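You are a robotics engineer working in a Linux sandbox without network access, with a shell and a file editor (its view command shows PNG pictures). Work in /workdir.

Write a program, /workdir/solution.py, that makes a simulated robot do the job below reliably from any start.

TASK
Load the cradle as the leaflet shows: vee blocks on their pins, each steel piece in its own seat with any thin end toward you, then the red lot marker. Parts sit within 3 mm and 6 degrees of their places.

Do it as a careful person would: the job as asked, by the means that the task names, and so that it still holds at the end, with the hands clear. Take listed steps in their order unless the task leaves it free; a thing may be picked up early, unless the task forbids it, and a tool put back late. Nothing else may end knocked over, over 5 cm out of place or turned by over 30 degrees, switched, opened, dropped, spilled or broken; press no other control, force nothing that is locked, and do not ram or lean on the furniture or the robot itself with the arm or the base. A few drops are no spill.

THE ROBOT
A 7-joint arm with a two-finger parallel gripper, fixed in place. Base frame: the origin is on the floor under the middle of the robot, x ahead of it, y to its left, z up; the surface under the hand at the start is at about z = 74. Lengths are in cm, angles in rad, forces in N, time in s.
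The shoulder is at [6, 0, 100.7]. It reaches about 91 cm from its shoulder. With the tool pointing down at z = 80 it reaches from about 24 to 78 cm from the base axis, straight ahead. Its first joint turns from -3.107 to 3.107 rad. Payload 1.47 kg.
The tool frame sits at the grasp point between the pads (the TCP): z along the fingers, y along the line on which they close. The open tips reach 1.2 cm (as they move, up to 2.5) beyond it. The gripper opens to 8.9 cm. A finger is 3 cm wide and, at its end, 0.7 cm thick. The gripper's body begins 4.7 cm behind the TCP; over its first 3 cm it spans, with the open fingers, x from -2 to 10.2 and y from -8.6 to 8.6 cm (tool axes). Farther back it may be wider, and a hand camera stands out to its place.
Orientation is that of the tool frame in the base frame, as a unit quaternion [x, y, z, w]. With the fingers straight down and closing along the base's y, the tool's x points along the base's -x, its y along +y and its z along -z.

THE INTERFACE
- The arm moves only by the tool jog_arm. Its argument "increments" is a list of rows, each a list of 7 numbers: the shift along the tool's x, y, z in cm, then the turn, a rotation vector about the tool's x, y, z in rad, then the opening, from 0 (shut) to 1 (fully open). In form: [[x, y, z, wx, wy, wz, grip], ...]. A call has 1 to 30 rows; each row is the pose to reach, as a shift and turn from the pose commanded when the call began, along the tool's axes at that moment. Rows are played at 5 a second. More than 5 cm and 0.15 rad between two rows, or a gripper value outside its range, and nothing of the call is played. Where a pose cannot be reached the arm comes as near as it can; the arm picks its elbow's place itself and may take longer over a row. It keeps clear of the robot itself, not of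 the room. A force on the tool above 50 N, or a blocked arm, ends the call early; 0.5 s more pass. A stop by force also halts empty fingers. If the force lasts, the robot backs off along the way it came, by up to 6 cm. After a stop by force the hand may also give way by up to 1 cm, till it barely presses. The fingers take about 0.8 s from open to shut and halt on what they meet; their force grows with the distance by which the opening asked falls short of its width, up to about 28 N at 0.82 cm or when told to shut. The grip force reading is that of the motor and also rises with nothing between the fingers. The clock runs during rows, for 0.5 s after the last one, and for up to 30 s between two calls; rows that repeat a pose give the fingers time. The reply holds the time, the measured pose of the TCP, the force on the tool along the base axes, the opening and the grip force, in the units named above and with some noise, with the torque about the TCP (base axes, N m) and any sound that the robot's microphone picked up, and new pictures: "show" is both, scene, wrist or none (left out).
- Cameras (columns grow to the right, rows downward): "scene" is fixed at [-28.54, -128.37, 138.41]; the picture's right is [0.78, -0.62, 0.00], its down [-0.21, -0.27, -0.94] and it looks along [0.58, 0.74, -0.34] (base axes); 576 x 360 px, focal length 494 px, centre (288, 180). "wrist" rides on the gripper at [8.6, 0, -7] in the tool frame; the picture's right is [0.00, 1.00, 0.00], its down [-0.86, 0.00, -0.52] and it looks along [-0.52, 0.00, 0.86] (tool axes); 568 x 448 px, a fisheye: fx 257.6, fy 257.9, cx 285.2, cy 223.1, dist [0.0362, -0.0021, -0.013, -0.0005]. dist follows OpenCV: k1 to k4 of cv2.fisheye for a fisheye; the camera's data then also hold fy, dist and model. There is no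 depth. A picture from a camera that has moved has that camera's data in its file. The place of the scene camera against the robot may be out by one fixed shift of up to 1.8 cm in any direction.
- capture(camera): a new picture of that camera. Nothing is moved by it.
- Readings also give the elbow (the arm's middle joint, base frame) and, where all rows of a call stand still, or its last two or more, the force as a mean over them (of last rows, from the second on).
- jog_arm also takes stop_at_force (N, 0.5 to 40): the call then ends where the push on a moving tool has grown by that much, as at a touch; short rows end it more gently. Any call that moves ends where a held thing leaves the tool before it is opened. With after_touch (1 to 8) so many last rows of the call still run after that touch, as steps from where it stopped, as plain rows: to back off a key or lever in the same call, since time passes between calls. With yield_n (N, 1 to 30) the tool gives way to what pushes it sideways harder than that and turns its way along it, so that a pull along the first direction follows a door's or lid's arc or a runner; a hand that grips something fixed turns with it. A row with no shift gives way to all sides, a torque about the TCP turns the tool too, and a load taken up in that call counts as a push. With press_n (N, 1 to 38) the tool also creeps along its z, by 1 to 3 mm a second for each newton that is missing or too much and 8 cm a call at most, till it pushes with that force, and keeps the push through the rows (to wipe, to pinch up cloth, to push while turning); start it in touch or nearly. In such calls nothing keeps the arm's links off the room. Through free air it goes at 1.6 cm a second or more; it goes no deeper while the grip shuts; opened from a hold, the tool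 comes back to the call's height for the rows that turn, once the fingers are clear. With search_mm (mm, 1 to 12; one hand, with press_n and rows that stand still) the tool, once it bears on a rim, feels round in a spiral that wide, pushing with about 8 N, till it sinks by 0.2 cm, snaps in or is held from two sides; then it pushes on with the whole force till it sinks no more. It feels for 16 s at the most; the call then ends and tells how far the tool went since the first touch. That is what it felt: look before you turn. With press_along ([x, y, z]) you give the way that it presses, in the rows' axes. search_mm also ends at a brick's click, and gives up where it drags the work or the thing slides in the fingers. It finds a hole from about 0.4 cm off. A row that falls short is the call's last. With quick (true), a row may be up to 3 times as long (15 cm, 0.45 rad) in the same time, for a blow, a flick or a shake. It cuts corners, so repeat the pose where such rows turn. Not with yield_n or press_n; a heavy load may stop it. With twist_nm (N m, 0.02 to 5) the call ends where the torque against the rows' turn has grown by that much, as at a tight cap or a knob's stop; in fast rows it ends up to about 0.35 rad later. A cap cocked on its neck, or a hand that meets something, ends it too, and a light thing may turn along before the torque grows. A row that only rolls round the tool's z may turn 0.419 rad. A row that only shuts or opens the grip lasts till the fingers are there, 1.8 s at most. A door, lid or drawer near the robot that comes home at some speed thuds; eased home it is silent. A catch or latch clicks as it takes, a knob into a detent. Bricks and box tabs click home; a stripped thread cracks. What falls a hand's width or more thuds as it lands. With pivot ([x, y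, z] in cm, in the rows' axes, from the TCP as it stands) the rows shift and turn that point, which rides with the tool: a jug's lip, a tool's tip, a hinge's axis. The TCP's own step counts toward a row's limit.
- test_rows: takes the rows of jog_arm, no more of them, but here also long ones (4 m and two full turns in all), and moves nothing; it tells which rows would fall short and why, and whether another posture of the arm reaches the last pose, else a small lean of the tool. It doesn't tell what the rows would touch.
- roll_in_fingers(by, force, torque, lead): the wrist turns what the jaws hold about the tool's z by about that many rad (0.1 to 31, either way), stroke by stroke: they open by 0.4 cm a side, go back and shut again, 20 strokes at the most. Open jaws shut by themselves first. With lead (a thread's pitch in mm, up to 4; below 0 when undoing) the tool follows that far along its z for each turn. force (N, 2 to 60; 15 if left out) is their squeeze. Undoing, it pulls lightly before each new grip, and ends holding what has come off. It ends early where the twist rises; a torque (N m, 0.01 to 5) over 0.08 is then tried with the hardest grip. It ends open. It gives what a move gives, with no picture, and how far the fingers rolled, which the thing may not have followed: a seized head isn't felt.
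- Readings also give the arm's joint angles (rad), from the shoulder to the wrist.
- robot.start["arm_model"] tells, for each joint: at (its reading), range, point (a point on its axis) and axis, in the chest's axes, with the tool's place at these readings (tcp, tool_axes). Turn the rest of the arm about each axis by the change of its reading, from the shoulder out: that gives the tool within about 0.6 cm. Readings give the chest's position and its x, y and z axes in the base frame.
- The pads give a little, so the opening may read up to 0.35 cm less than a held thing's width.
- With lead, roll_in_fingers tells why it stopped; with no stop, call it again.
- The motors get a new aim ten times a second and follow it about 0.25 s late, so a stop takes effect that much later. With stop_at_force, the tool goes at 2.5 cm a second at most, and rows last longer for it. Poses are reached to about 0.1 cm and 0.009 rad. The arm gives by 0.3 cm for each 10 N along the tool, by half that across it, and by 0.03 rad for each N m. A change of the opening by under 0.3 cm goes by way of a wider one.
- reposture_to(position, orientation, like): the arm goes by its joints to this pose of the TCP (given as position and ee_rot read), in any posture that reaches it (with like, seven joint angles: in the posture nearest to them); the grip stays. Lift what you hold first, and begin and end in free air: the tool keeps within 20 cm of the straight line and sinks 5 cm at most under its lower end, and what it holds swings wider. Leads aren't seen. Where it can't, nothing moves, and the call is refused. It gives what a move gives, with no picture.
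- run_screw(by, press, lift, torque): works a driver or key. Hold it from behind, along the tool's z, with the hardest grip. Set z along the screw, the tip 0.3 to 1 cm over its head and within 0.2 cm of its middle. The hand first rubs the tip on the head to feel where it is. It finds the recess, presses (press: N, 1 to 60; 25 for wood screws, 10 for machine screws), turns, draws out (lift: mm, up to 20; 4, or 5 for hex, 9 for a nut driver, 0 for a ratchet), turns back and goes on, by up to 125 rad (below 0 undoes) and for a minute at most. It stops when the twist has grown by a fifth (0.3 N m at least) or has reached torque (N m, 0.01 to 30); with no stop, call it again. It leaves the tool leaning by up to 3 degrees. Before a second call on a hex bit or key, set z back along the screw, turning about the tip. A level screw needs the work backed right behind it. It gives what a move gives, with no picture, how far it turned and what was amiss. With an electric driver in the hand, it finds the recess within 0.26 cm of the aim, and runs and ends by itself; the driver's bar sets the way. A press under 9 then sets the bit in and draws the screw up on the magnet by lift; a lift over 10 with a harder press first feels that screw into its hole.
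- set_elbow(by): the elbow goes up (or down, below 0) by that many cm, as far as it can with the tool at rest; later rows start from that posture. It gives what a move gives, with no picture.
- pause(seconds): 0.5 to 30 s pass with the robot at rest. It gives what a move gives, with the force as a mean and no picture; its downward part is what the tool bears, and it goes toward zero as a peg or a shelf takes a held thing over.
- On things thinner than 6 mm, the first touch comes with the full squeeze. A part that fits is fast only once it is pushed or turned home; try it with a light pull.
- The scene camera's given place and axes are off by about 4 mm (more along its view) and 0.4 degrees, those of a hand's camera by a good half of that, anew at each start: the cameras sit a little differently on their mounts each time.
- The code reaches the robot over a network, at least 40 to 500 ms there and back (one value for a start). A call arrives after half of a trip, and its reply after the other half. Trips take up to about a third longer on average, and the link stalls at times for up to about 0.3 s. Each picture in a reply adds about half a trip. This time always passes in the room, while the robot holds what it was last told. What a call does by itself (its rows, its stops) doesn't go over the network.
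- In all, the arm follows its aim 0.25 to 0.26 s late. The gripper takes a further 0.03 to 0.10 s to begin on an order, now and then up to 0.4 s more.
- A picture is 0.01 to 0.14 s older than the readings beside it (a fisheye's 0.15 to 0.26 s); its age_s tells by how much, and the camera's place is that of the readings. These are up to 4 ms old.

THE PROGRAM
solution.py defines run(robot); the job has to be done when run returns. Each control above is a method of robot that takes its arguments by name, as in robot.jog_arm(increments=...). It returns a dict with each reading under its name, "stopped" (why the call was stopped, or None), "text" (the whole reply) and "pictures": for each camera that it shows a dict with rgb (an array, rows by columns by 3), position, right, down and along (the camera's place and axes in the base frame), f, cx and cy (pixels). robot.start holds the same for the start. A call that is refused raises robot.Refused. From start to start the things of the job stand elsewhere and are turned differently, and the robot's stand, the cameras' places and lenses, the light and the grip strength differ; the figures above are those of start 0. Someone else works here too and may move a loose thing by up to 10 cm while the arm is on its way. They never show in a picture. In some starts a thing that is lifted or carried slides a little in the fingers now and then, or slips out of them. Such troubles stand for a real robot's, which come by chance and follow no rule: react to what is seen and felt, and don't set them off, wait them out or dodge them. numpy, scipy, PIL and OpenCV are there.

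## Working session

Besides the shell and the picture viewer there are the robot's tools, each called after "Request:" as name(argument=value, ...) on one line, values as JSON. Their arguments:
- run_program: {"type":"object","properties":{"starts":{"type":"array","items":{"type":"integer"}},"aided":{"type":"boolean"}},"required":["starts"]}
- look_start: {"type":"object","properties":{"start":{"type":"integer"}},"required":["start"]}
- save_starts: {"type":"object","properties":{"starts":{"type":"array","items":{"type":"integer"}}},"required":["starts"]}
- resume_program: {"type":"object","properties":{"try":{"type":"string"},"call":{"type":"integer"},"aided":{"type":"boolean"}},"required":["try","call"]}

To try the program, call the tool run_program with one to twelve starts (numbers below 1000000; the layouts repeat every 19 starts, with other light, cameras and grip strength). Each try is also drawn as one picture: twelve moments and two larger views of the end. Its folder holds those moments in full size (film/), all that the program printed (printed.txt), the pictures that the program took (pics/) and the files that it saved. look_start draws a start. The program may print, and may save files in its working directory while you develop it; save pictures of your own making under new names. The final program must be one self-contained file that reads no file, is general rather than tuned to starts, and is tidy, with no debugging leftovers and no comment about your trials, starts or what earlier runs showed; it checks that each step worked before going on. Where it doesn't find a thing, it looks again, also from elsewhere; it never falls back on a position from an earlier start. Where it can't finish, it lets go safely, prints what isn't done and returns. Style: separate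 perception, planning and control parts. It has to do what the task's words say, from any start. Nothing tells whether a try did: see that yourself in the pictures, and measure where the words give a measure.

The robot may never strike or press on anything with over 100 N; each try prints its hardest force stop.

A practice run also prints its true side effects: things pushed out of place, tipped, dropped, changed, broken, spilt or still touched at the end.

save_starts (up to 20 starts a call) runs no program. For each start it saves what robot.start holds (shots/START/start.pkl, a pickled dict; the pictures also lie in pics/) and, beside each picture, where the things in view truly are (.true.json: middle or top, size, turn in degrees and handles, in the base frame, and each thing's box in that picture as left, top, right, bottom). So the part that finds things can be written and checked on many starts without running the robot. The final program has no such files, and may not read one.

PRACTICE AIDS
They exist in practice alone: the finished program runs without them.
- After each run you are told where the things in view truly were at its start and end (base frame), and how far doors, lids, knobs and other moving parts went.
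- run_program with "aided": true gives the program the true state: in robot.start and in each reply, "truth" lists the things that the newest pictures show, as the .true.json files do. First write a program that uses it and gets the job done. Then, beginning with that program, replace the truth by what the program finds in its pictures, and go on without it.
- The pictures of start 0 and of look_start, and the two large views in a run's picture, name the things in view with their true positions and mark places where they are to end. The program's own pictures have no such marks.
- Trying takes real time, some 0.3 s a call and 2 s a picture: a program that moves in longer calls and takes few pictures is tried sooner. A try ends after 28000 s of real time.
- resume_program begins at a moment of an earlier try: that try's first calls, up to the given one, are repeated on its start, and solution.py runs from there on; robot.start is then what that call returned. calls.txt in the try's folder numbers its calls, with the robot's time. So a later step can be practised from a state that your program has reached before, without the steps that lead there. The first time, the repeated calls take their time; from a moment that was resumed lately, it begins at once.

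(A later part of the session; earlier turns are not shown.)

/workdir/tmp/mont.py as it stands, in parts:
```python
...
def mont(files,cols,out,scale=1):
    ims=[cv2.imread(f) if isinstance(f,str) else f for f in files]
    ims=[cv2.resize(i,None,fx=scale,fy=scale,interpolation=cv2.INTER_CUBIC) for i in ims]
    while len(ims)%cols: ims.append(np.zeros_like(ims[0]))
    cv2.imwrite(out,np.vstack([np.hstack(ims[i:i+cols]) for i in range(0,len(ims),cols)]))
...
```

Request:
run_program(starts=[0,17], aided=true)

```text
start 0: the program ran to its end; ended at 46 s after 16 calls; force stops 0; side effects: none; picture: runs/006_start0/film.png
truly, at the start (base frame, cm): low vee block middle [81.9, 17.7, 75.3], turned 5.0 degrees; low vee block middle [40.4, 26.6, 75.3], turned -179.0 degrees; low vee block middle [46.3, 10.3, 75.3], turned -131.0 degrees; low vee block middle [72.9, 18.6, 75.3], turned 76.0 degrees; low vee block middle [42.1, 2.0, 75.3], turned -54.0 degrees; low vee block middle [67.2, 29.7, 75.3], turned 126.0 degrees; low vee block middle [48.1, -6.5, 75.3], turned 161.0 degrees; high vee block middle [37.0, -7.4, 75.6], turned -131.0 degrees; high vee block middle [64.4, 19.2, 75.6], turned -83.0 degrees; low vee block middle [57.1, 13.8, 75.3], turned -5.0 degrees; lot marker middle [48.9, 0.7, 76.2], turned 173.0 degrees; dark round blank middle [64.5, -33.4, 75.7], turned -116.0 degrees; bright round blank middle [46.0, -17.4, 75.3], turned 126.0 degrees; rusty stepped blank middle [68.2, -18.8, 75.5], turned 1.0 degrees; rusty stepped blank middle [40.6, -32.0, 75.5], turned 127.0 degrees; flanged shaft middle [64.1, -52.5, 75.7], turned 67.0 degrees
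truly, at the end (base frame, cm): low vee block middle [81.9, 17.7, 75.3], turned 5.0 degrees; low vee block middle [40.4, 26.6, 75.3], turned -179.0 degrees; low vee block middle [46.3, 10.3, 75.3], turned -131.0 degrees; low vee block middle [72.9, 18.6, 75.3], turned 76.0 degrees; low vee block middle [42.1, 2.0, 75.3], turned -54.0 degrees; low vee block middle [67.2, 29.7, 75.3], turned 126.0 degrees; low vee block middle [48.1, -6.5, 75.3], turned 161.0 degrees; high vee block middle [37.0, -7.4, 75.6], turned -131.0 degrees; high vee block middle [64.4, 19.2, 75.6], turned -83.0 degrees; low vee block middle [57.1, 13.8, 75.3], turned -5.0 degrees; lot marker middle [48.9, 0.7, 76.2], turned 173.0 degrees; dark round blank middle [64.5, -33.4, 75.7], turned -116.0 degrees; bright round blank middle [46.0, -17.4, 75.3], turned 126.0 degrees; rusty stepped blank middle [68.2, -18.8, 75.5], turned 1.0 degrees; rusty stepped blank middle [40.6, -32.0, 75.5], turned 127.0 degrees; flanged shaft middle [64.1, -52.5, 75.7], turned 67.0 degrees
(np.float32(0.9424716), np.float64(59.200000000000045), np.float64(-10.799999999999017), np.float64(0.0))
[-0.03, -0.546, -0.059, 2.327, -0.044, 0.913, 0.031]
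[-0.03, -0.546, -0.059, 2.327, -0.044, 0.913, 0.033] [-0.05017494 -0.1369965  -0.08      ]

start 17: the program ran to its end; ended at 45 s after 16 calls; force stops 0; side effects: none; picture: runs/006_start17/film.png
truly, at the start (base frame, cm): low vee block middle [33.6, 52.3, 75.3], turned 137.0 degrees; low vee block middle [46.1, 17.4, 75.3], turned 137.0 degrees; low vee block middle [27.1, 52.6, 75.3], turned -50.0 degrees; low vee block middle [43.9, 47.7, 75.3], turned -55.0 degrees; low vee block middle [32.0, 16.6, 75.3], turned 2.0 degrees; low vee block middle [55.2, 39.9, 75.3], turned -46.0 degrees; high vee block middle [17.5, 30.0, 75.6], turned -31.0 degrees; high vee block middle [40.0, 15.4, 75.6], turned 94.0 degrees; low vee block middle [25.0, 36.0, 75.3], turned -99.0 degrees; lot marker middle [32.0, 39.3, 76.2], turned 150.0 degrees; dark round blank middle [53.6, 8.5, 75.4], turned -162.0 degrees; bright round blank middle [88.0, -7.2, 75.7], turned -97.0 degrees; rusty stepped blank middle [85.0, 10.7, 75.5], turned 37.0 degrees; rusty stepped blank middle [71.7, -11.8, 76.9], turned 47.0 degrees; flanged shaft middle [51.0, -4.4, 75.4], turned -117.0 degrees
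truly, at the end (base frame, cm): low vee block middle [33.6, 52.3, 75.3], turned 137.0 degrees; low vee block middle [46.1, 17.4, 75.3], turned 137.0 degrees; low vee block middle [27.1, 52.6, 75.3], turned -50.0 degrees; low vee block middle [43.9, 47.7, 75.3], turned -55.0 degrees; low vee block middle [32.0, 16.6, 75.3], turned 2.0 degrees; low vee block middle [55.2, 39.9, 75.3], turned -46.0 degrees; high vee block middle [17.5, 30.0, 75.6], turned -31.0 degrees; high vee block middle [40.0, 15.4, 75.6], turned 94.0 degrees; low vee block middle [25.0, 36.0, 75.3], turned -99.0 degrees; lot marker middle [32.0, 39.3, 76.2], turned 150.0 degrees; dark round blank middle [53.6, 8.5, 75.4], turned -162.0 degrees; bright round blank middle [88.0, -7.2, 75.7], turned -97.0 degrees; rusty stepped blank middle [85.0, 10.7, 75.5], turned 37.0 degrees; rusty stepped blank middle [71.7, -11.8, 76.9], turned 47.0 degrees; flanged shaft middle [51.0, -4.4, 75.4], turned -117.0 degrees; leaflet middle [72.4, 45.5, 87.3], turned -38.0 degrees
(np.float32(0.947098), np.float64(53.60000000000004), np.float64(23.600000000001472), np.float64(0.7853981633974483))
[0.281, -0.574, -0.3, 2.318, -0.248, 0.934, 0.19]
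[0.283, -0.574, -0.3, 2.318, -0.248, 0.934, 0.19] [0.00982506 0.0130035  0.02      ]
```

```bash
cd /workdir; cat > tmp/showshots.py <<'E'
import sys,pickle; sys.path.append('tmp'); from mont import mont
b,st,sh=pickle.load(open(sys.argv[1]+'/shots.pkl','rb'))
for n,r in sh: print(n,r['position'],r['contact_force'],r['joint angles'],[ (t['name'],t['centre'],t['yaw'],t['size']) for t in r['truth'] if t['name']=='leaflet'])
mont([st['pictures']['wrist']['rgb'][:,:,::-1].copy()]+[r['pictures']['wrist']['rgb'][:,:,::-1].copy() for n,r in sh],4,'tmp/m1.png',0.85)
E
python3 tmp/showshots.py runs/006_start17
```

```text
over [47.8, -4.19, 110.03] [0.2, 0.2, 0.2] [0.281, -0.574, -0.3, 2.318, -0.248, 0.934, 0.19] []
survey [22.57, 33.78, 93.95] [0.0, 0.3, 0.4] [1.009, -0.579, 0.141, 2.817, 0.002, 0.454, 0.175] []
survey [34.42, 43.11, 94.08] [0.2, -0.5, 0.2] [0.867, -0.061, 0.126, 2.367, -0.094, 0.387, 0.173] []
survey [38.61, 20.57, 93.98] [-0.1, -0.7, 0.8] [0.663, -0.539, -0.127, 2.793, -0.021, 0.435, -0.106] []
survey [51.99, 7.45, 94.02] [-0.2, -0.4, 0.6] [0.574, -0.241, -0.443, 2.524, 0.08, 0.408, -0.375] []
survey [66.88, -9.27, 94.06] [-0.3, -0.1, -0.7] [0.412, 0.332, -0.654, 1.909, 0.656, 0.642, -0.881] []
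survey [76.1, 2.22, 93.99] [-0.1, -1.2, 1.4] [0.41, 0.6, -0.532, 1.518, 0.663, 0.745, -0.738] []
cal [60.4, 19.7, 86.07] [-0.4, 0.1, 0.3] [1.021, 0.637, -0.831, 1.7, 0.531, 1.045, 0.798] []
cal [44.65, 26.91, 84.02] [0.2, -0.3, 0.2] [1.532, 0.314, -0.951, 2.197, 0.361, 0.792, 1.129] []
cal [51.03, 21.67, 86.12] [0.1, 0.1, 0.4] [1.445, 0.45, -1.079, 2.056, 0.501, 0.922, 1.609] []
cal [53.83, 23.87, 86.03] [0.4, -1.2, -0.8] [1.012, 0.401, -0.604, 1.92, 0.283, 0.909, -0.518] [('leaflet', [72.4, 45.5, 87.3], -38.0, [42.0, 19.3, 26.5])]
cal [45.64, 15.75, 82.45] [0.0, 0.5, -0.7] [0.85, 0.003, -0.408, 2.595, 1.724, 0.195, -2.018] []
cal [62.46, 20.24, 84.1] [-0.6, -0.6, -0.2] [0.707, 0.613, -0.449, 1.627, 0.311, 0.972, -2.204] [('leaflet', [72.4, 45.5, 87.3], -38.0, [42.0, 19.3, 26.5])]
cal [45.28, 28.87, 86.01] [0.1, 0.1, 0.8] [1.07, 0.215, -0.452, 2.128, 0.131, 0.822, -1.819] [('leaflet', [72.4, 45.5, 87.3], -38.0, [42.0, 19.3, 26.5])]
```

View /workdir/tmp/m1.png

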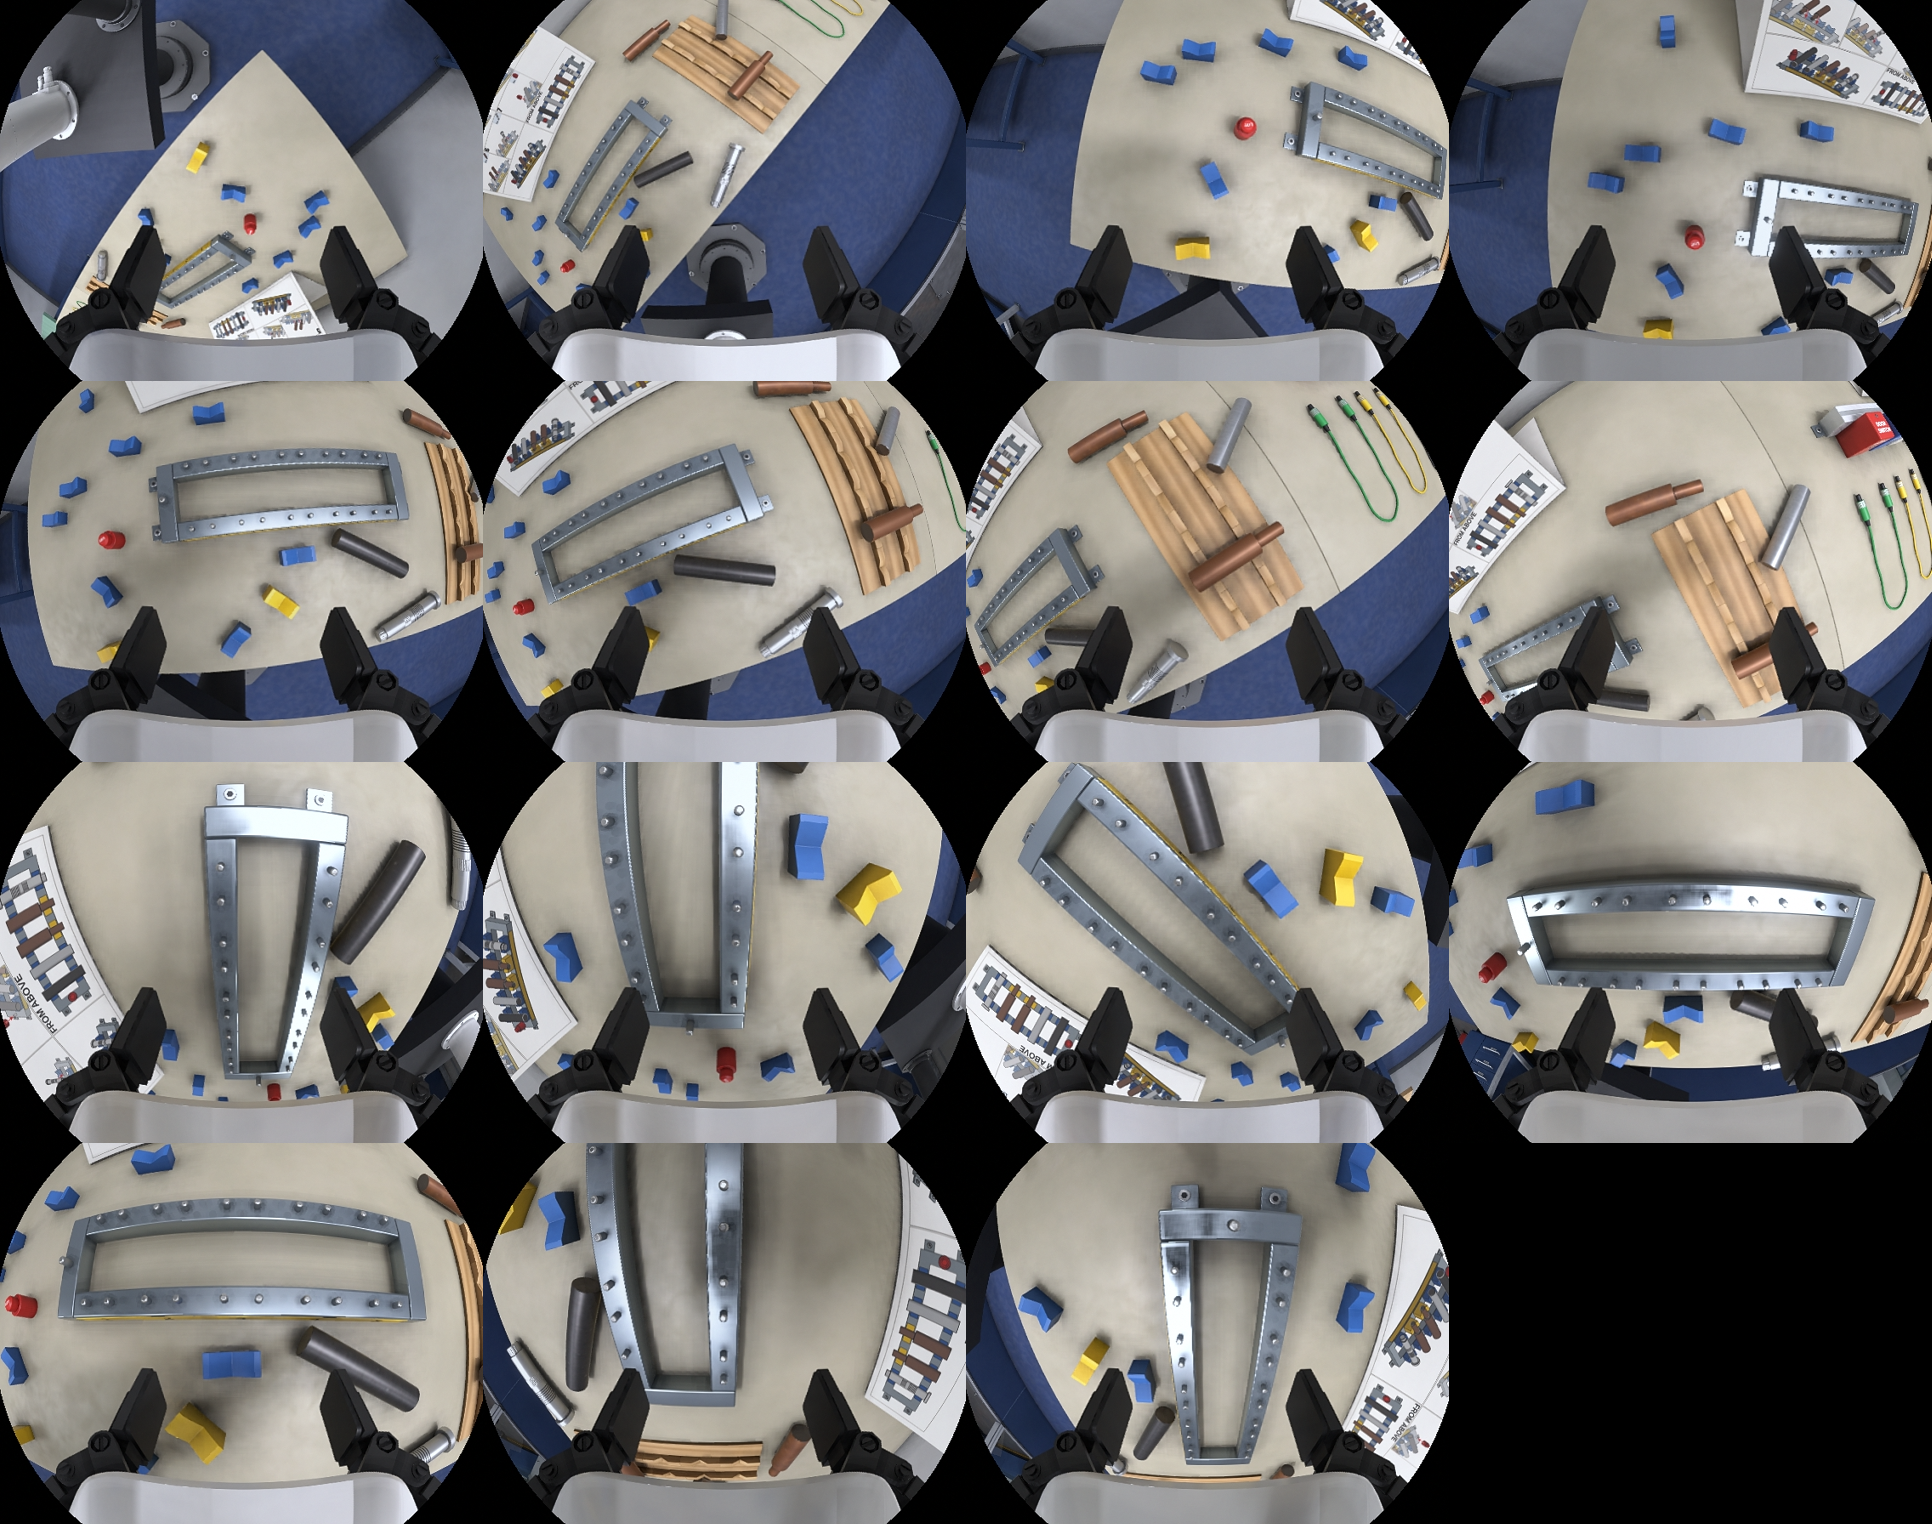

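Request:
run_program(starts=[1,2,3,4,5,6,7,8,9], aided=true)

```text
start 1: the program ran to its end; ended at 42 s after 16 calls; force stops 0; side effects: none; picture: runs/007_start1/film.png
truly, at the start (base frame, cm): low vee block middle [48.4, 30.8, 75.3], turned 5.0 degrees; low vee block middle [41.2, -10.0, 75.3], turned -105.0 degrees; low vee block middle [40.9, 22.6, 75.3], turned -139.0 degrees; low vee block middle [66.2, 15.0, 75.3], turned 15.0 degrees; low vee block middle [40.1, -2.7, 75.3], turned 0.0 degrees; low vee block middle [45.9, 12.8, 75.3], turned -127.0 degrees; low vee block middle [56.8, 21.8, 75.3], turned 111.0 degrees; high vee block middle [75.4, 19.9, 75.6], turned 159.0 degrees; high vee block middle [50.9, 19.1, 75.6], turned 43.0 degrees; low vee block middle [66.4, 24.6, 75.3], turned -128.0 degrees; lot marker middle [70.4, -11.2, 76.2], turned 133.0 degrees; dark round blank middle [65.9, -50.2, 76.7], turned -152.0 degrees; bright round blank middle [43.0, -32.0, 75.3], turned 107.0 degrees; rusty stepped blank middle [43.6, -25.7, 75.5], turned 90.0 degrees; rusty stepped blank middle [50.2, -57.7, 76.3], turned -169.0 degrees; flanged shaft middle [58.5, -47.6, 76.6], turned 17.0 degrees
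truly, at the end (base frame, cm): low vee block middle [48.4, 30.8, 75.3], turned 5.0 degrees; low vee block middle [41.2, -10.0, 75.3], turned -105.0 degrees; low vee block middle [40.9, 22.6, 75.3], turned -139.0 degrees; low vee block middle [66.2, 15.0, 75.3], turned 15.0 degrees; low vee block middle [40.1, -2.7, 75.3], turned 0.0 degrees; low vee block middle [45.9, 12.8, 75.3], turned -127.0 degrees; low vee block middle [56.8, 21.8, 75.3], turned 111.0 degrees; high vee block middle [75.4, 19.9, 75.6], turned 159.0 degrees; high vee block middle [50.9, 19.1, 75.6], turned 43.0 degrees; low vee block middle [66.4, 24.6, 75.3], turned -128.0 degrees; lot marker middle [70.4, -11.2, 76.2], turned 133.0 degrees; dark round blank middle [65.9, -50.2, 76.7], turned -152.0 degrees; bright round blank middle [43.0, -32.0, 75.3], turned 107.0 degrees; rusty stepped blank middle [43.6, -25.7, 75.5], turned 90.0 degrees; rusty stepped blank middle [50.2, -57.7, 76.3], turned -169.0 degrees; flanged shaft middle [58.5, -47.6, 76.6], turned 17.0 degrees
(np.float32(0.9692235), np.float64(59.200000000000045), np.float64(-11.199999999999022), np.float64(0.0))
[-0.773, -0.641, 0.511, 2.304, 0.45, 0.993, -0.347]
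[-0.333, -0.555, 0.185, 2.321, 0.148, 0.922, -0.112] [-0.01017494 -0.0169965   0.03      ]

start 2: the program ran to its end; ended at 47 s after 16 calls; force stops 0; side effects: none; picture: runs/007_start2/film.png
truly, at the start (base frame, cm): low vee block middle [48.3, 2.5, 75.3], turned -36.0 degrees; low vee block middle [59.2, -17.0, 75.3], turned 8.0 degrees; low vee block middle [34.6, -12.4, 75.3], turned -50.0 degrees; low vee block middle [30.9, 14.0, 75.3], turned -105.0 degrees; low vee block middle [30.1, -22.4, 75.3], turned -88.0 degrees; low vee block middle [60.2, -7.0, 75.3], turned 0.0 degrees; low vee block middle [59.3, 1.9, 75.3], turned 101.0 degrees; high vee block middle [27.7, -7.0, 75.6], turned 69.0 degrees; high vee block middle [40.1, 5.0, 75.6], turned 75.0 degrees; low vee block middle [63.9, 15.0, 75.3], turned 169.0 degrees; lot marker middle [66.9, 2.6, 76.2], turned 96.0 degrees; dark round blank middle [63.3, -58.0, 75.4], turned 176.0 degrees; bright round blank middle [30.9, -61.7, 76.7], turned -1.0 degrees; rusty stepped blank middle [55.5, -54.4, 76.3], turned -17.0 degrees; rusty stepped blank middle [27.1, -41.9, 75.5], turned 12.0 degrees; flanged shaft middle [37.5, -38.3, 75.4], turned -139.0 degrees
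truly, at the end (base frame, cm): low vee block middle [48.3, 2.5, 75.3], turned -36.0 degrees; low vee block middle [59.2, -17.0, 75.3], turned 8.0 degrees; low vee block middle [34.6, -12.4, 75.3], turned -50.0 degrees; low vee block middle [30.9, 14.0, 75.3], turned -105.0 degrees; low vee block middle [30.1, -22.4, 75.3], turned -88.0 degrees; low vee block middle [60.2, -7.0, 75.3], turned 0.0 degrees; low vee block middle [59.3, 1.9, 75.3], turned 101.0 degrees; high vee block middle [27.7, -7.0, 75.6], turned 69.0 degrees; high vee block middle [40.1, 5.0, 75.6], turned 75.0 degrees; low vee block middle [63.9, 15.0, 75.3], turned 169.0 degrees; lot marker middle [66.9, 2.6, 76.2], turned 96.0 degrees; dark round blank middle [63.3, -58.0, 75.4], turned 176.0 degrees; bright round blank middle [30.9, -61.7, 76.7], turned -1.0 degrees; rusty stepped blank middle [55.5, -54.4, 76.3], turned -17.0 degrees; rusty stepped blank middle [27.1, -41.9, 75.5], turned 12.0 degrees; flanged shaft middle [37.5, -38.3, 75.4], turned -139.0 degrees
(np.float32(0.8707499), np.float64(50.000000000000036), np.float64(-25.599999999999227), np.float64(0.0))
[-0.091, -0.545, -0.01, 2.325, -0.003, 0.911, 0.002]
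[-0.091, -0.545, -0.009, 2.325, -0.002, 0.911, 0.002] [-0.00017494 -0.0769965   0.01      ]

start 3: the program ran to its end; ended at 43 s after 16 calls; force stops 0; side effects: none; picture: runs/007_start3/film.png
truly, at the start (base frame, cm): low vee block middle [38.2, -4.6, 75.3], turned -67.0 degrees; low vee block middle [49.9, 24.0, 75.3], turned -71.0 degrees; low vee block middle [34.1, 7.1, 75.3], turned -104.0 degrees; low vee block middle [39.8, 4.8, 75.3], turned 52.0 degrees; low vee block middle [56.7, 12.0, 75.3], turned -68.0 degrees; low vee block middle [45.3, 17.8, 75.3], turned -167.0 degrees; low vee block middle [36.1, 14.6, 75.3], turned 88.0 degrees; high vee block middle [28.5, 1.5, 75.6], turned -115.0 degrees; high vee block middle [59.9, 28.8, 75.6], turned 122.0 degrees; low vee block middle [40.5, 22.9, 75.3], turned -153.0 degrees; lot marker middle [59.3, -6.2, 76.2], turned -71.0 degrees; dark round blank middle [50.8, -49.8, 76.8], turned 4.0 degrees; bright round blank middle [35.2, -35.2, 75.3], turned -50.0 degrees; rusty stepped blank middle [58.1, -38.9, 75.5], turned 2.0 degrees; rusty stepped blank middle [38.5, -51.9, 76.9], turned 4.0 degrees; flanged shaft middle [33.7, -15.1, 75.4], turned -55.0 degrees
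truly, at the end (base frame, cm): low vee block middle [38.2, -4.6, 75.3], turned -67.0 degrees; low vee block middle [49.9, 24.0, 75.3], turned -71.0 degrees; low vee block middle [34.1, 7.1, 75.3], turned -104.0 degrees; low vee block middle [39.8, 4.8, 75.3], turned 52.0 degrees; low vee block middle [56.7, 12.0, 75.3], turned -68.0 degrees; low vee block middle [45.3, 17.8, 75.3], turned -167.0 degrees; low vee block middle [36.1, 14.6, 75.3], turned 88.0 degrees; high vee block middle [28.5, 1.5, 75.6], turned -115.0 degrees; high vee block middle [59.9, 28.8, 75.6], turned 122.0 degrees; low vee block middle [40.5, 22.9, 75.3], turned -153.0 degrees; lot marker middle [59.3, -6.2, 76.2], turned -71.0 degrees; dark round blank middle [50.8, -49.8, 76.8], turned 4.0 degrees; bright round blank middle [35.2, -35.2, 75.3], turned -50.0 degrees; rusty stepped blank middle [58.1, -38.9, 75.5], turned 2.0 degrees; rusty stepped blank middle [38.5, -51.9, 76.9], turned 4.0 degrees; flanged shaft middle [33.7, -15.1, 75.4], turned -55.0 degrees
(np.float32(0.9644886), np.float64(49.20000000000003), np.float64(-15.599999999999085), np.float64(0.0))
[-0.065, -0.545, -0.028, 2.327, -0.023, 0.909, 0.019]
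[-0.065, -0.545, -0.028, 2.327, -0.023, 0.909, 0.019] [ 0.03982506 -0.0169965  -0.01      ]

start 4: the program ran to its end; ended at 43 s after 16 calls; force stops 0; side effects: none; picture: runs/007_start4/film.png
truly, at the start (base frame, cm): low vee block middle [64.9, 18.1, 75.3], turned -164.0 degrees; low vee block middle [47.6, -13.2, 75.3], turned -49.0 degrees; low vee block middle [75.8, 20.9, 75.3], turned 79.0 degrees; low vee block middle [70.8, -1.9, 75.3], turned 153.0 degrees; low vee block middle [38.2, -17.4, 75.3], turned 104.0 degrees; low vee block middle [38.5, 6.0, 75.3], turned -95.0 degrees; low vee block middle [39.6, -6.4, 75.3], turned -112.0 degrees; high vee block middle [46.6, -5.1, 75.6], turned -81.0 degrees; high vee block middle [55.6, 23.7, 75.6], turned 57.0 degrees; low vee block middle [50.1, -20.0, 75.3], turned 83.0 degrees; lot marker middle [49.8, 8.2, 76.2], turned 125.0 degrees; dark round blank middle [63.2, -37.8, 75.7], turned 100.0 degrees; bright round blank middle [44.5, -56.9, 75.9], turned -80.0 degrees; rusty stepped blank middle [75.9, -45.9, 75.7], turned 106.0 degrees; rusty stepped blank middle [51.9, -44.2, 76.1], turned 100.0 degrees; flanged shaft middle [42.8, -28.9, 75.4], turned -174.0 degrees
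truly, at the end (base frame, cm): low vee block middle [64.9, 18.1, 75.3], turned -164.0 degrees; low vee block middle [47.6, -13.2, 75.3], turned -49.0 degrees; low vee block middle [70.8, -1.9, 75.3], turned 153.0 degrees; low vee block middle [38.2, -17.4, 75.3], turned 104.0 degrees; low vee block middle [38.5, 6.0, 75.3], turned -95.0 degrees; low vee block middle [39.6, -6.4, 75.3], turned -112.0 degrees; high vee block middle [46.6, -5.1, 75.6], turned -81.0 degrees; high vee block middle [55.6, 23.7, 75.6], turned 57.0 degrees; low vee block middle [50.1, -20.0, 75.3], turned 83.0 degrees; lot marker middle [49.8, 8.2, 76.2], turned 125.0 degrees; dark round blank middle [63.2, -37.8, 75.7], turned 100.0 degrees; bright round blank middle [44.5, -56.9, 75.9], turned -80.0 degrees; rusty stepped blank middle [75.9, -45.9, 75.7], turned 106.0 degrees; rusty stepped blank middle [51.9, -44.2, 76.1], turned 100.0 degrees; flanged shaft middle [42.8, -28.9, 75.4], turned -174.0 degrees; leaflet middle [87.7, -17.5, 87.3], turned -86.0 degrees
(np.float32(0.9535985), np.float64(59.600000000000044), np.float64(-15.99999999999909), np.float64(0.0))
[-0.093, -0.55, -0.007, 2.33, -0.003, 0.908, 0.003]
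[-0.093, -0.55, -0.007, 2.33, -0.003, 0.908, 0.003] [-0.08017494 -0.0269965   0.01      ]

start 5: the program ran to its end; ended at 47 s after 16 calls; force stops 0; side effects: none; picture: runs/007_start5/film.png
truly, at the start (base frame, cm): low vee block middle [37.3, 60.8, 75.3], turned -119.0 degrees; low vee block middle [54.8, 25.1, 75.3], turned 59.0 degrees; low vee block middle [46.8, 56.2, 75.3], turned 121.0 degrees; low vee block middle [32.4, 60.1, 75.3], turned 85.0 degrees; low vee block middle [44.8, 49.2, 75.3], turned -107.0 degrees; low vee block middle [32.7, 30.9, 75.3], turned -18.0 degrees; low vee block middle [54.1, 32.3, 75.3], turned 130.0 degrees; high vee block middle [30.1, 49.9, 75.6], turned 93.0 degrees; high vee block middle [28.3, 22.9, 75.6], turned -170.0 degrees; low vee block middle [53.7, 43.9, 75.3], turned 149.0 degrees; lot marker middle [53.2, 66.3, 76.2], turned -67.0 degrees; dark round blank middle [33.3, 1.6, 75.4], turned -11.0 degrees; bright round blank middle [30.8, 14.9, 75.3], turned -97.0 degrees; rusty stepped blank middle [41.7, -15.1, 76.1], turned -91.0 degrees; rusty stepped blank middle [31.8, -22.7, 76.0], turned -166.0 degrees; flanged shaft middle [63.6, -11.1, 75.4], turned -134.0 degrees
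truly, at the end (base frame, cm): low vee block middle [37.3, 60.8, 75.3], turned -119.0 degrees; low vee block middle [54.8, 25.1, 75.3], turned 59.0 degrees; low vee block middle [46.8, 56.2, 75.3], turned 121.0 degrees; low vee block middle [32.4, 60.1, 75.3], turned 85.0 degrees; low vee block middle [44.8, 49.2, 75.3], turned -107.0 degrees; low vee block middle [32.7, 30.9, 75.3], turned -18.0 degrees; low vee block middle [54.1, 32.3, 75.3], turned 130.0 degrees; high vee block middle [30.1, 49.9, 75.6], turned 93.0 degrees; high vee block middle [28.3, 22.9, 75.6], turned -170.0 degrees; low vee block middle [53.7, 43.9, 75.3], turned 149.0 degrees; lot marker middle [53.2, 66.3, 76.2], turned -67.0 degrees; dark round blank middle [33.3, 1.6, 75.4], turned -11.0 degrees; bright round blank middle [30.8, 14.9, 75.3], turned -97.0 degrees; rusty stepped blank middle [41.7, -15.1, 76.1], turned -91.0 degrees; rusty stepped blank middle [31.8, -22.7, 76.0], turned -166.0 degrees; flanged shaft middle [63.6, -11.1, 75.4], turned -134.0 degrees
(np.float32(0.9227237), np.float64(44.80000000000003), np.float64(19.600000000001415), np.float64(0.0))
[0.449, -0.609, -0.424, 2.313, -0.363, 0.963, 0.281]
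[0.29, -0.576, -0.305, 2.318, -0.253, 0.935, 0.195] [-0.00017494  0.0230035   0.06      ]

start 6: the program ran to its end; ended at 44 s after 16 calls; force stops 0; side effects: none; picture: runs/007_start6/film.png
truly, at the start (base frame, cm): low vee block middle [42.0, -12.5, 75.3], turned 161.0 degrees; low vee block middle [42.2, 7.9, 75.3], turned -61.0 degrees; low vee block middle [54.2, 14.1, 75.3], turned -161.0 degrees; low vee block middle [59.6, 3.7, 75.3], turned 107.0 degrees; low vee block middle [36.3, 24.8, 75.3], turned -35.0 degrees; low vee block middle [35.4, 12.9, 75.3], turned 25.0 degrees; high vee block middle [70.3, 20.3, 75.6], turned 105.0 degrees; high vee block middle [42.1, 0.4, 75.6], turned -70.0 degrees; low vee block middle [33.8, -12.9, 75.3], turned -60.0 degrees; lot marker middle [38.5, -5.5, 76.2], turned 123.0 degrees; dark round blank middle [57.0, -46.4, 75.4], turned -92.0 degrees; bright round blank middle [35.0, -69.1, 75.3], turned -82.0 degrees; rusty stepped blank middle [57.5, -62.8, 76.1], turned 159.0 degrees; rusty stepped blank middle [37.6, -34.9, 75.5], turned -160.0 degrees; flanged shaft middle [39.5, -53.7, 76.0], turned -94.0 degrees
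truly, at the end (base frame, cm): low vee block middle [42.0, -12.5, 75.3], turned 161.0 degrees; low vee block middle [42.2, 7.9, 75.3], turned -61.0 degrees; low vee block middle [76.2, 8.4, 75.3], turned 27.0 degrees; low vee block middle [54.2, 14.1, 75.3], turned -161.0 degrees; low vee block middle [59.6, 3.7, 75.3], turned 107.0 degrees; low vee block middle [36.3, 24.8, 75.3], turned -35.0 degrees; low vee block middle [35.4, 12.9, 75.3], turned 25.0 degrees; high vee block middle [70.3, 20.3, 75.6], turned 105.0 degrees; high vee block middle [42.1, 0.4, 75.6], turned -70.0 degrees; low vee block middle [33.8, -12.9, 75.3], turned -60.0 degrees; lot marker middle [38.5, -5.5, 76.2], turned 123.0 degrees; dark round blank middle [57.0, -46.4, 75.4], turned -92.0 degrees; bright round blank middle [35.0, -69.1, 75.3], turned -82.0 degrees; rusty stepped blank middle [57.5, -62.8, 76.1], turned 159.0 degrees; rusty stepped blank middle [37.6, -34.9, 75.5], turned -160.0 degrees; flanged shaft middle [39.5, -53.7, 76.0], turned -94.0 degrees
(np.float32(0.97940344), np.float64(54.00000000000004), np.float64(-20.399999999999153), np.float64(0.0))
[-0.286, -0.56, 0.145, 2.332, 0.124, 0.913, -0.103]
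[-0.286, -0.56, 0.145, 2.33, 0.124, 0.913, -0.101] [-0.16017494 -0.0769965   0.09      ]

start 7: the program ran to its end; ended at 47 s after 16 calls; force stops 0; side effects: none; picture: runs/007_start7/film.png
truly, at the start (base frame, cm): low vee block middle [38.7, 11.7, 75.3], turned -81.0 degrees; low vee block middle [46.6, 32.9, 75.3], turned -112.0 degrees; low vee block middle [62.8, 2.5, 75.3], turned 74.0 degrees; low vee block middle [78.6, 17.8, 75.3], turned -136.0 degrees; low vee block middle [35.5, 22.8, 75.3], turned 110.0 degrees; low vee block middle [40.3, 25.5, 75.3], turned 92.0 degrees; low vee block middle [42.7, 6.2, 75.3], turned 160.0 degrees; high vee block middle [65.8, 22.7, 75.6], turned 130.0 degrees; high vee block middle [52.1, 19.3, 75.6], turned 48.0 degrees; low vee block middle [68.4, 15.4, 75.3], turned 136.0 degrees; lot marker middle [41.9, -2.9, 76.2], turned 162.0 degrees; dark round blank middle [37.8, -24.1, 75.4], turned -112.0 degrees; bright round blank middle [36.4, -37.2, 75.9], turned 97.0 degrees; rusty stepped blank middle [68.2, -50.3, 75.5], turned 166.0 degrees; rusty stepped blank middle [42.8, -31.5, 75.5], turned 90.0 degrees; flanged shaft middle [38.4, -52.0, 75.8], turned 105.0 degrees
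truly, at the end (base frame, cm): low vee block middle [38.7, 11.7, 75.3], turned -81.0 degrees; low vee block middle [46.6, 32.9, 75.3], turned -112.0 degrees; low vee block middle [62.8, 2.5, 75.3], turned 74.0 degrees; low vee block middle [78.6, 17.8, 75.3], turned -136.0 degrees; low vee block middle [35.5, 22.8, 75.3], turned 110.0 degrees; low vee block middle [40.3, 25.5, 75.3], turned 92.0 degrees; low vee block middle [42.7, 6.2, 75.3], turned 160.0 degrees; high vee block middle [65.8, 22.7, 75.6], turned 130.0 degrees; high vee block middle [52.1, 19.3, 75.6], turned 48.0 degrees; low vee block middle [68.4, 15.4, 75.3], turned 136.0 degrees; lot marker middle [41.9, -2.9, 76.2], turned 162.0 degrees; dark round blank middle [37.8, -24.1, 75.4], turned -112.0 degrees; bright round blank middle [36.4, -37.2, 75.9], turned 97.0 degrees; rusty stepped blank middle [68.2, -50.3, 75.5], turned 166.0 degrees; rusty stepped blank middle [42.8, -31.5, 75.5], turned 90.0 degrees; flanged shaft middle [38.4, -52.0, 75.8], turned 105.0 degrees
(np.float32(0.81041825), np.float64(54.00000000000004), np.float64(-10.399999999999011), np.float64(0.0))
[0.058, -0.552, -0.124, 2.327, -0.101, 0.909, 0.079]
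[0.058, -0.552, -0.124, 2.327, -0.101, 0.909, 0.08] [0.04982506 0.0430035  0.02      ]

start 8: the program ran to its end; ended at 45 s after 16 calls; force stops 0; side effects: none; picture: runs/007_start8/film.png
truly, at the start (base frame, cm): low vee block middle [56.0, 16.4, 75.3], turned -21.0 degrees; low vee block middle [39.8, 6.1, 75.3], turned 175.0 degrees; low vee block middle [63.4, 28.7, 75.3], turned -113.0 degrees; low vee block middle [68.3, 18.1, 75.3], turned -177.0 degrees; low vee block middle [39.7, -11.0, 75.3], turned -33.0 degrees; low vee block middle [43.6, 29.1, 75.3], turned -15.0 degrees; low vee block middle [46.1, -17.3, 75.3], turned 154.0 degrees; high vee block middle [68.4, -7.9, 75.6], turned -84.0 degrees; high vee block middle [47.8, 18.7, 75.6], turned 3.0 degrees; low vee block middle [51.5, 28.3, 75.3], turned 102.0 degrees; lot marker middle [48.2, 0.3, 76.2], turned -115.0 degrees; dark round blank middle [58.9, -38.9, 75.4], turned -101.0 degrees; bright round blank middle [41.0, -23.5, 75.3], turned -101.0 degrees; rusty stepped blank middle [69.2, -57.1, 76.1], turned -170.0 degrees; rusty stepped blank middle [51.8, -47.1, 76.1], turned -94.0 degrees; flanged shaft middle [63.2, -49.0, 76.6], turned -10.0 degrees
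truly, at the end (base frame, cm): low vee block middle [56.0, 16.4, 75.3], turned -21.0 degrees; low vee block middle [39.8, 6.1, 75.3], turned 175.0 degrees; low vee block middle [63.4, 28.7, 75.3], turned -113.0 degrees; low vee block middle [68.3, 18.1, 75.3], turned -177.0 degrees; low vee block middle [39.7, -11.0, 75.3], turned -33.0 degrees; low vee block middle [43.6, 29.1, 75.3], turned -15.0 degrees; low vee block middle [46.1, -17.3, 75.3], turned 154.0 degrees; high vee block middle [68.4, -7.9, 75.6], turned -84.0 degrees; high vee block middle [47.8, 18.7, 75.6], turned 3.0 degrees; low vee block middle [51.5, 28.3, 75.3], turned 102.0 degrees; lot marker middle [48.2, 0.3, 76.2], turned -115.0 degrees; dark round blank middle [58.9, -38.9, 75.4], turned -101.0 degrees; bright round blank middle [41.0, -23.5, 75.3], turned -101.0 degrees; rusty stepped blank middle [69.2, -57.1, 76.1], turned -170.0 degrees; rusty stepped blank middle [51.8, -47.1, 76.1], turned -94.0 degrees; flanged shaft middle [63.2, -49.0, 76.6], turned -10.0 degrees
(np.float32(0.9720644), np.float64(58.80000000000004), np.float64(-11.199999999999022), np.float64(0.0))
[-0.12, -0.546, 0.016, 2.327, 0.014, 0.909, -0.012]
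[-0.12, -0.545, 0.016, 2.327, 0.014, 0.911, -0.01] [ 0.00982506 -0.0169965   0.03      ]

start 9: the program ran to its end; ended at 47 s after 16 calls; force stops 0; side effects: none; picture: runs/007_start9/film.png
truly, at the start (base frame, cm): low vee block middle [67.9, -8.2, 75.3], turned -130.0 degrees; low vee block middle [42.1, 14.5, 75.3], turned -93.0 degrees; low vee block middle [40.0, -18.1, 75.3], turned 64.0 degrees; low vee block middle [59.1, 4.3, 75.3], turned 157.0 degrees; low vee block middle [34.0, 11.7, 75.3], turned 41.0 degrees; low vee block middle [60.7, -13.3, 75.3], turned 88.0 degrees; low vee block middle [49.4, 20.7, 75.3], turned 100.0 degrees; high vee block middle [33.1, -10.7, 75.6], turned -123.0 degrees; high vee block middle [38.3, 1.9, 75.6], turned 166.0 degrees; low vee block middle [79.8, 11.6, 75.3], turned -118.0 degrees; lot marker middle [50.5, 7.7, 76.2], turned 111.0 degrees; dark round blank middle [55.3, -58.5, 76.6], turned 10.0 degrees; bright round blank middle [40.5, -30.1, 75.3], turned -40.0 degrees; rusty stepped blank middle [60.9, -54.1, 76.9], turned 8.0 degrees; rusty stepped blank middle [68.5, -56.4, 75.5], turned -4.0 degrees; flanged shaft middle [41.7, -45.8, 75.8], turned 66.0 degrees
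truly, at the end (base frame, cm): low vee block middle [67.9, -8.2, 75.3], turned -130.0 degrees; low vee block middle [42.1, 14.5, 75.3], turned -93.0 degrees; low vee block middle [40.0, -18.1, 75.3], turned 64.0 degrees; low vee block middle [59.1, 4.3, 75.3], turned 157.0 degrees; low vee block middle [34.0, 11.7, 75.3], turned 41.0 degrees; low vee block middle [60.7, -13.3, 75.3], turned 88.0 degrees; low vee block middle [49.4, 20.7, 75.3], turned 100.0 degrees; high vee block middle [33.1, -10.7, 75.6], turned -123.0 degrees; high vee block middle [38.3, 1.9, 75.6], turned 166.0 degrees; lot marker middle [50.5, 7.7, 76.2], turned 111.0 degrees; dark round blank middle [55.3, -58.5, 76.6], turned 10.0 degrees; bright round blank middle [40.5, -30.1, 75.3], turned -40.0 degrees; rusty stepped blank middle [60.9, -54.1, 76.9], turned 8.0 degrees; rusty stepped blank middle [68.5, -56.4, 75.5], turned -4.0 degrees; flanged shaft middle [41.7, -45.8, 75.8], turned 66.0 degrees; leaflet middle [82.2, -15.5, 87.3], turned -88.0 degrees
(np.float32(0.9573864), np.float64(54.00000000000004), np.float64(-20.79999999999916), np.float64(0.0))
[0.3, -0.576, -0.316, 2.32, -0.258, 0.935, 0.201]
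[-0.037, -0.545, -0.052, 2.325, -0.037, 0.911, 0.028] [-0.00017494  0.0030035  -0.03      ]
```

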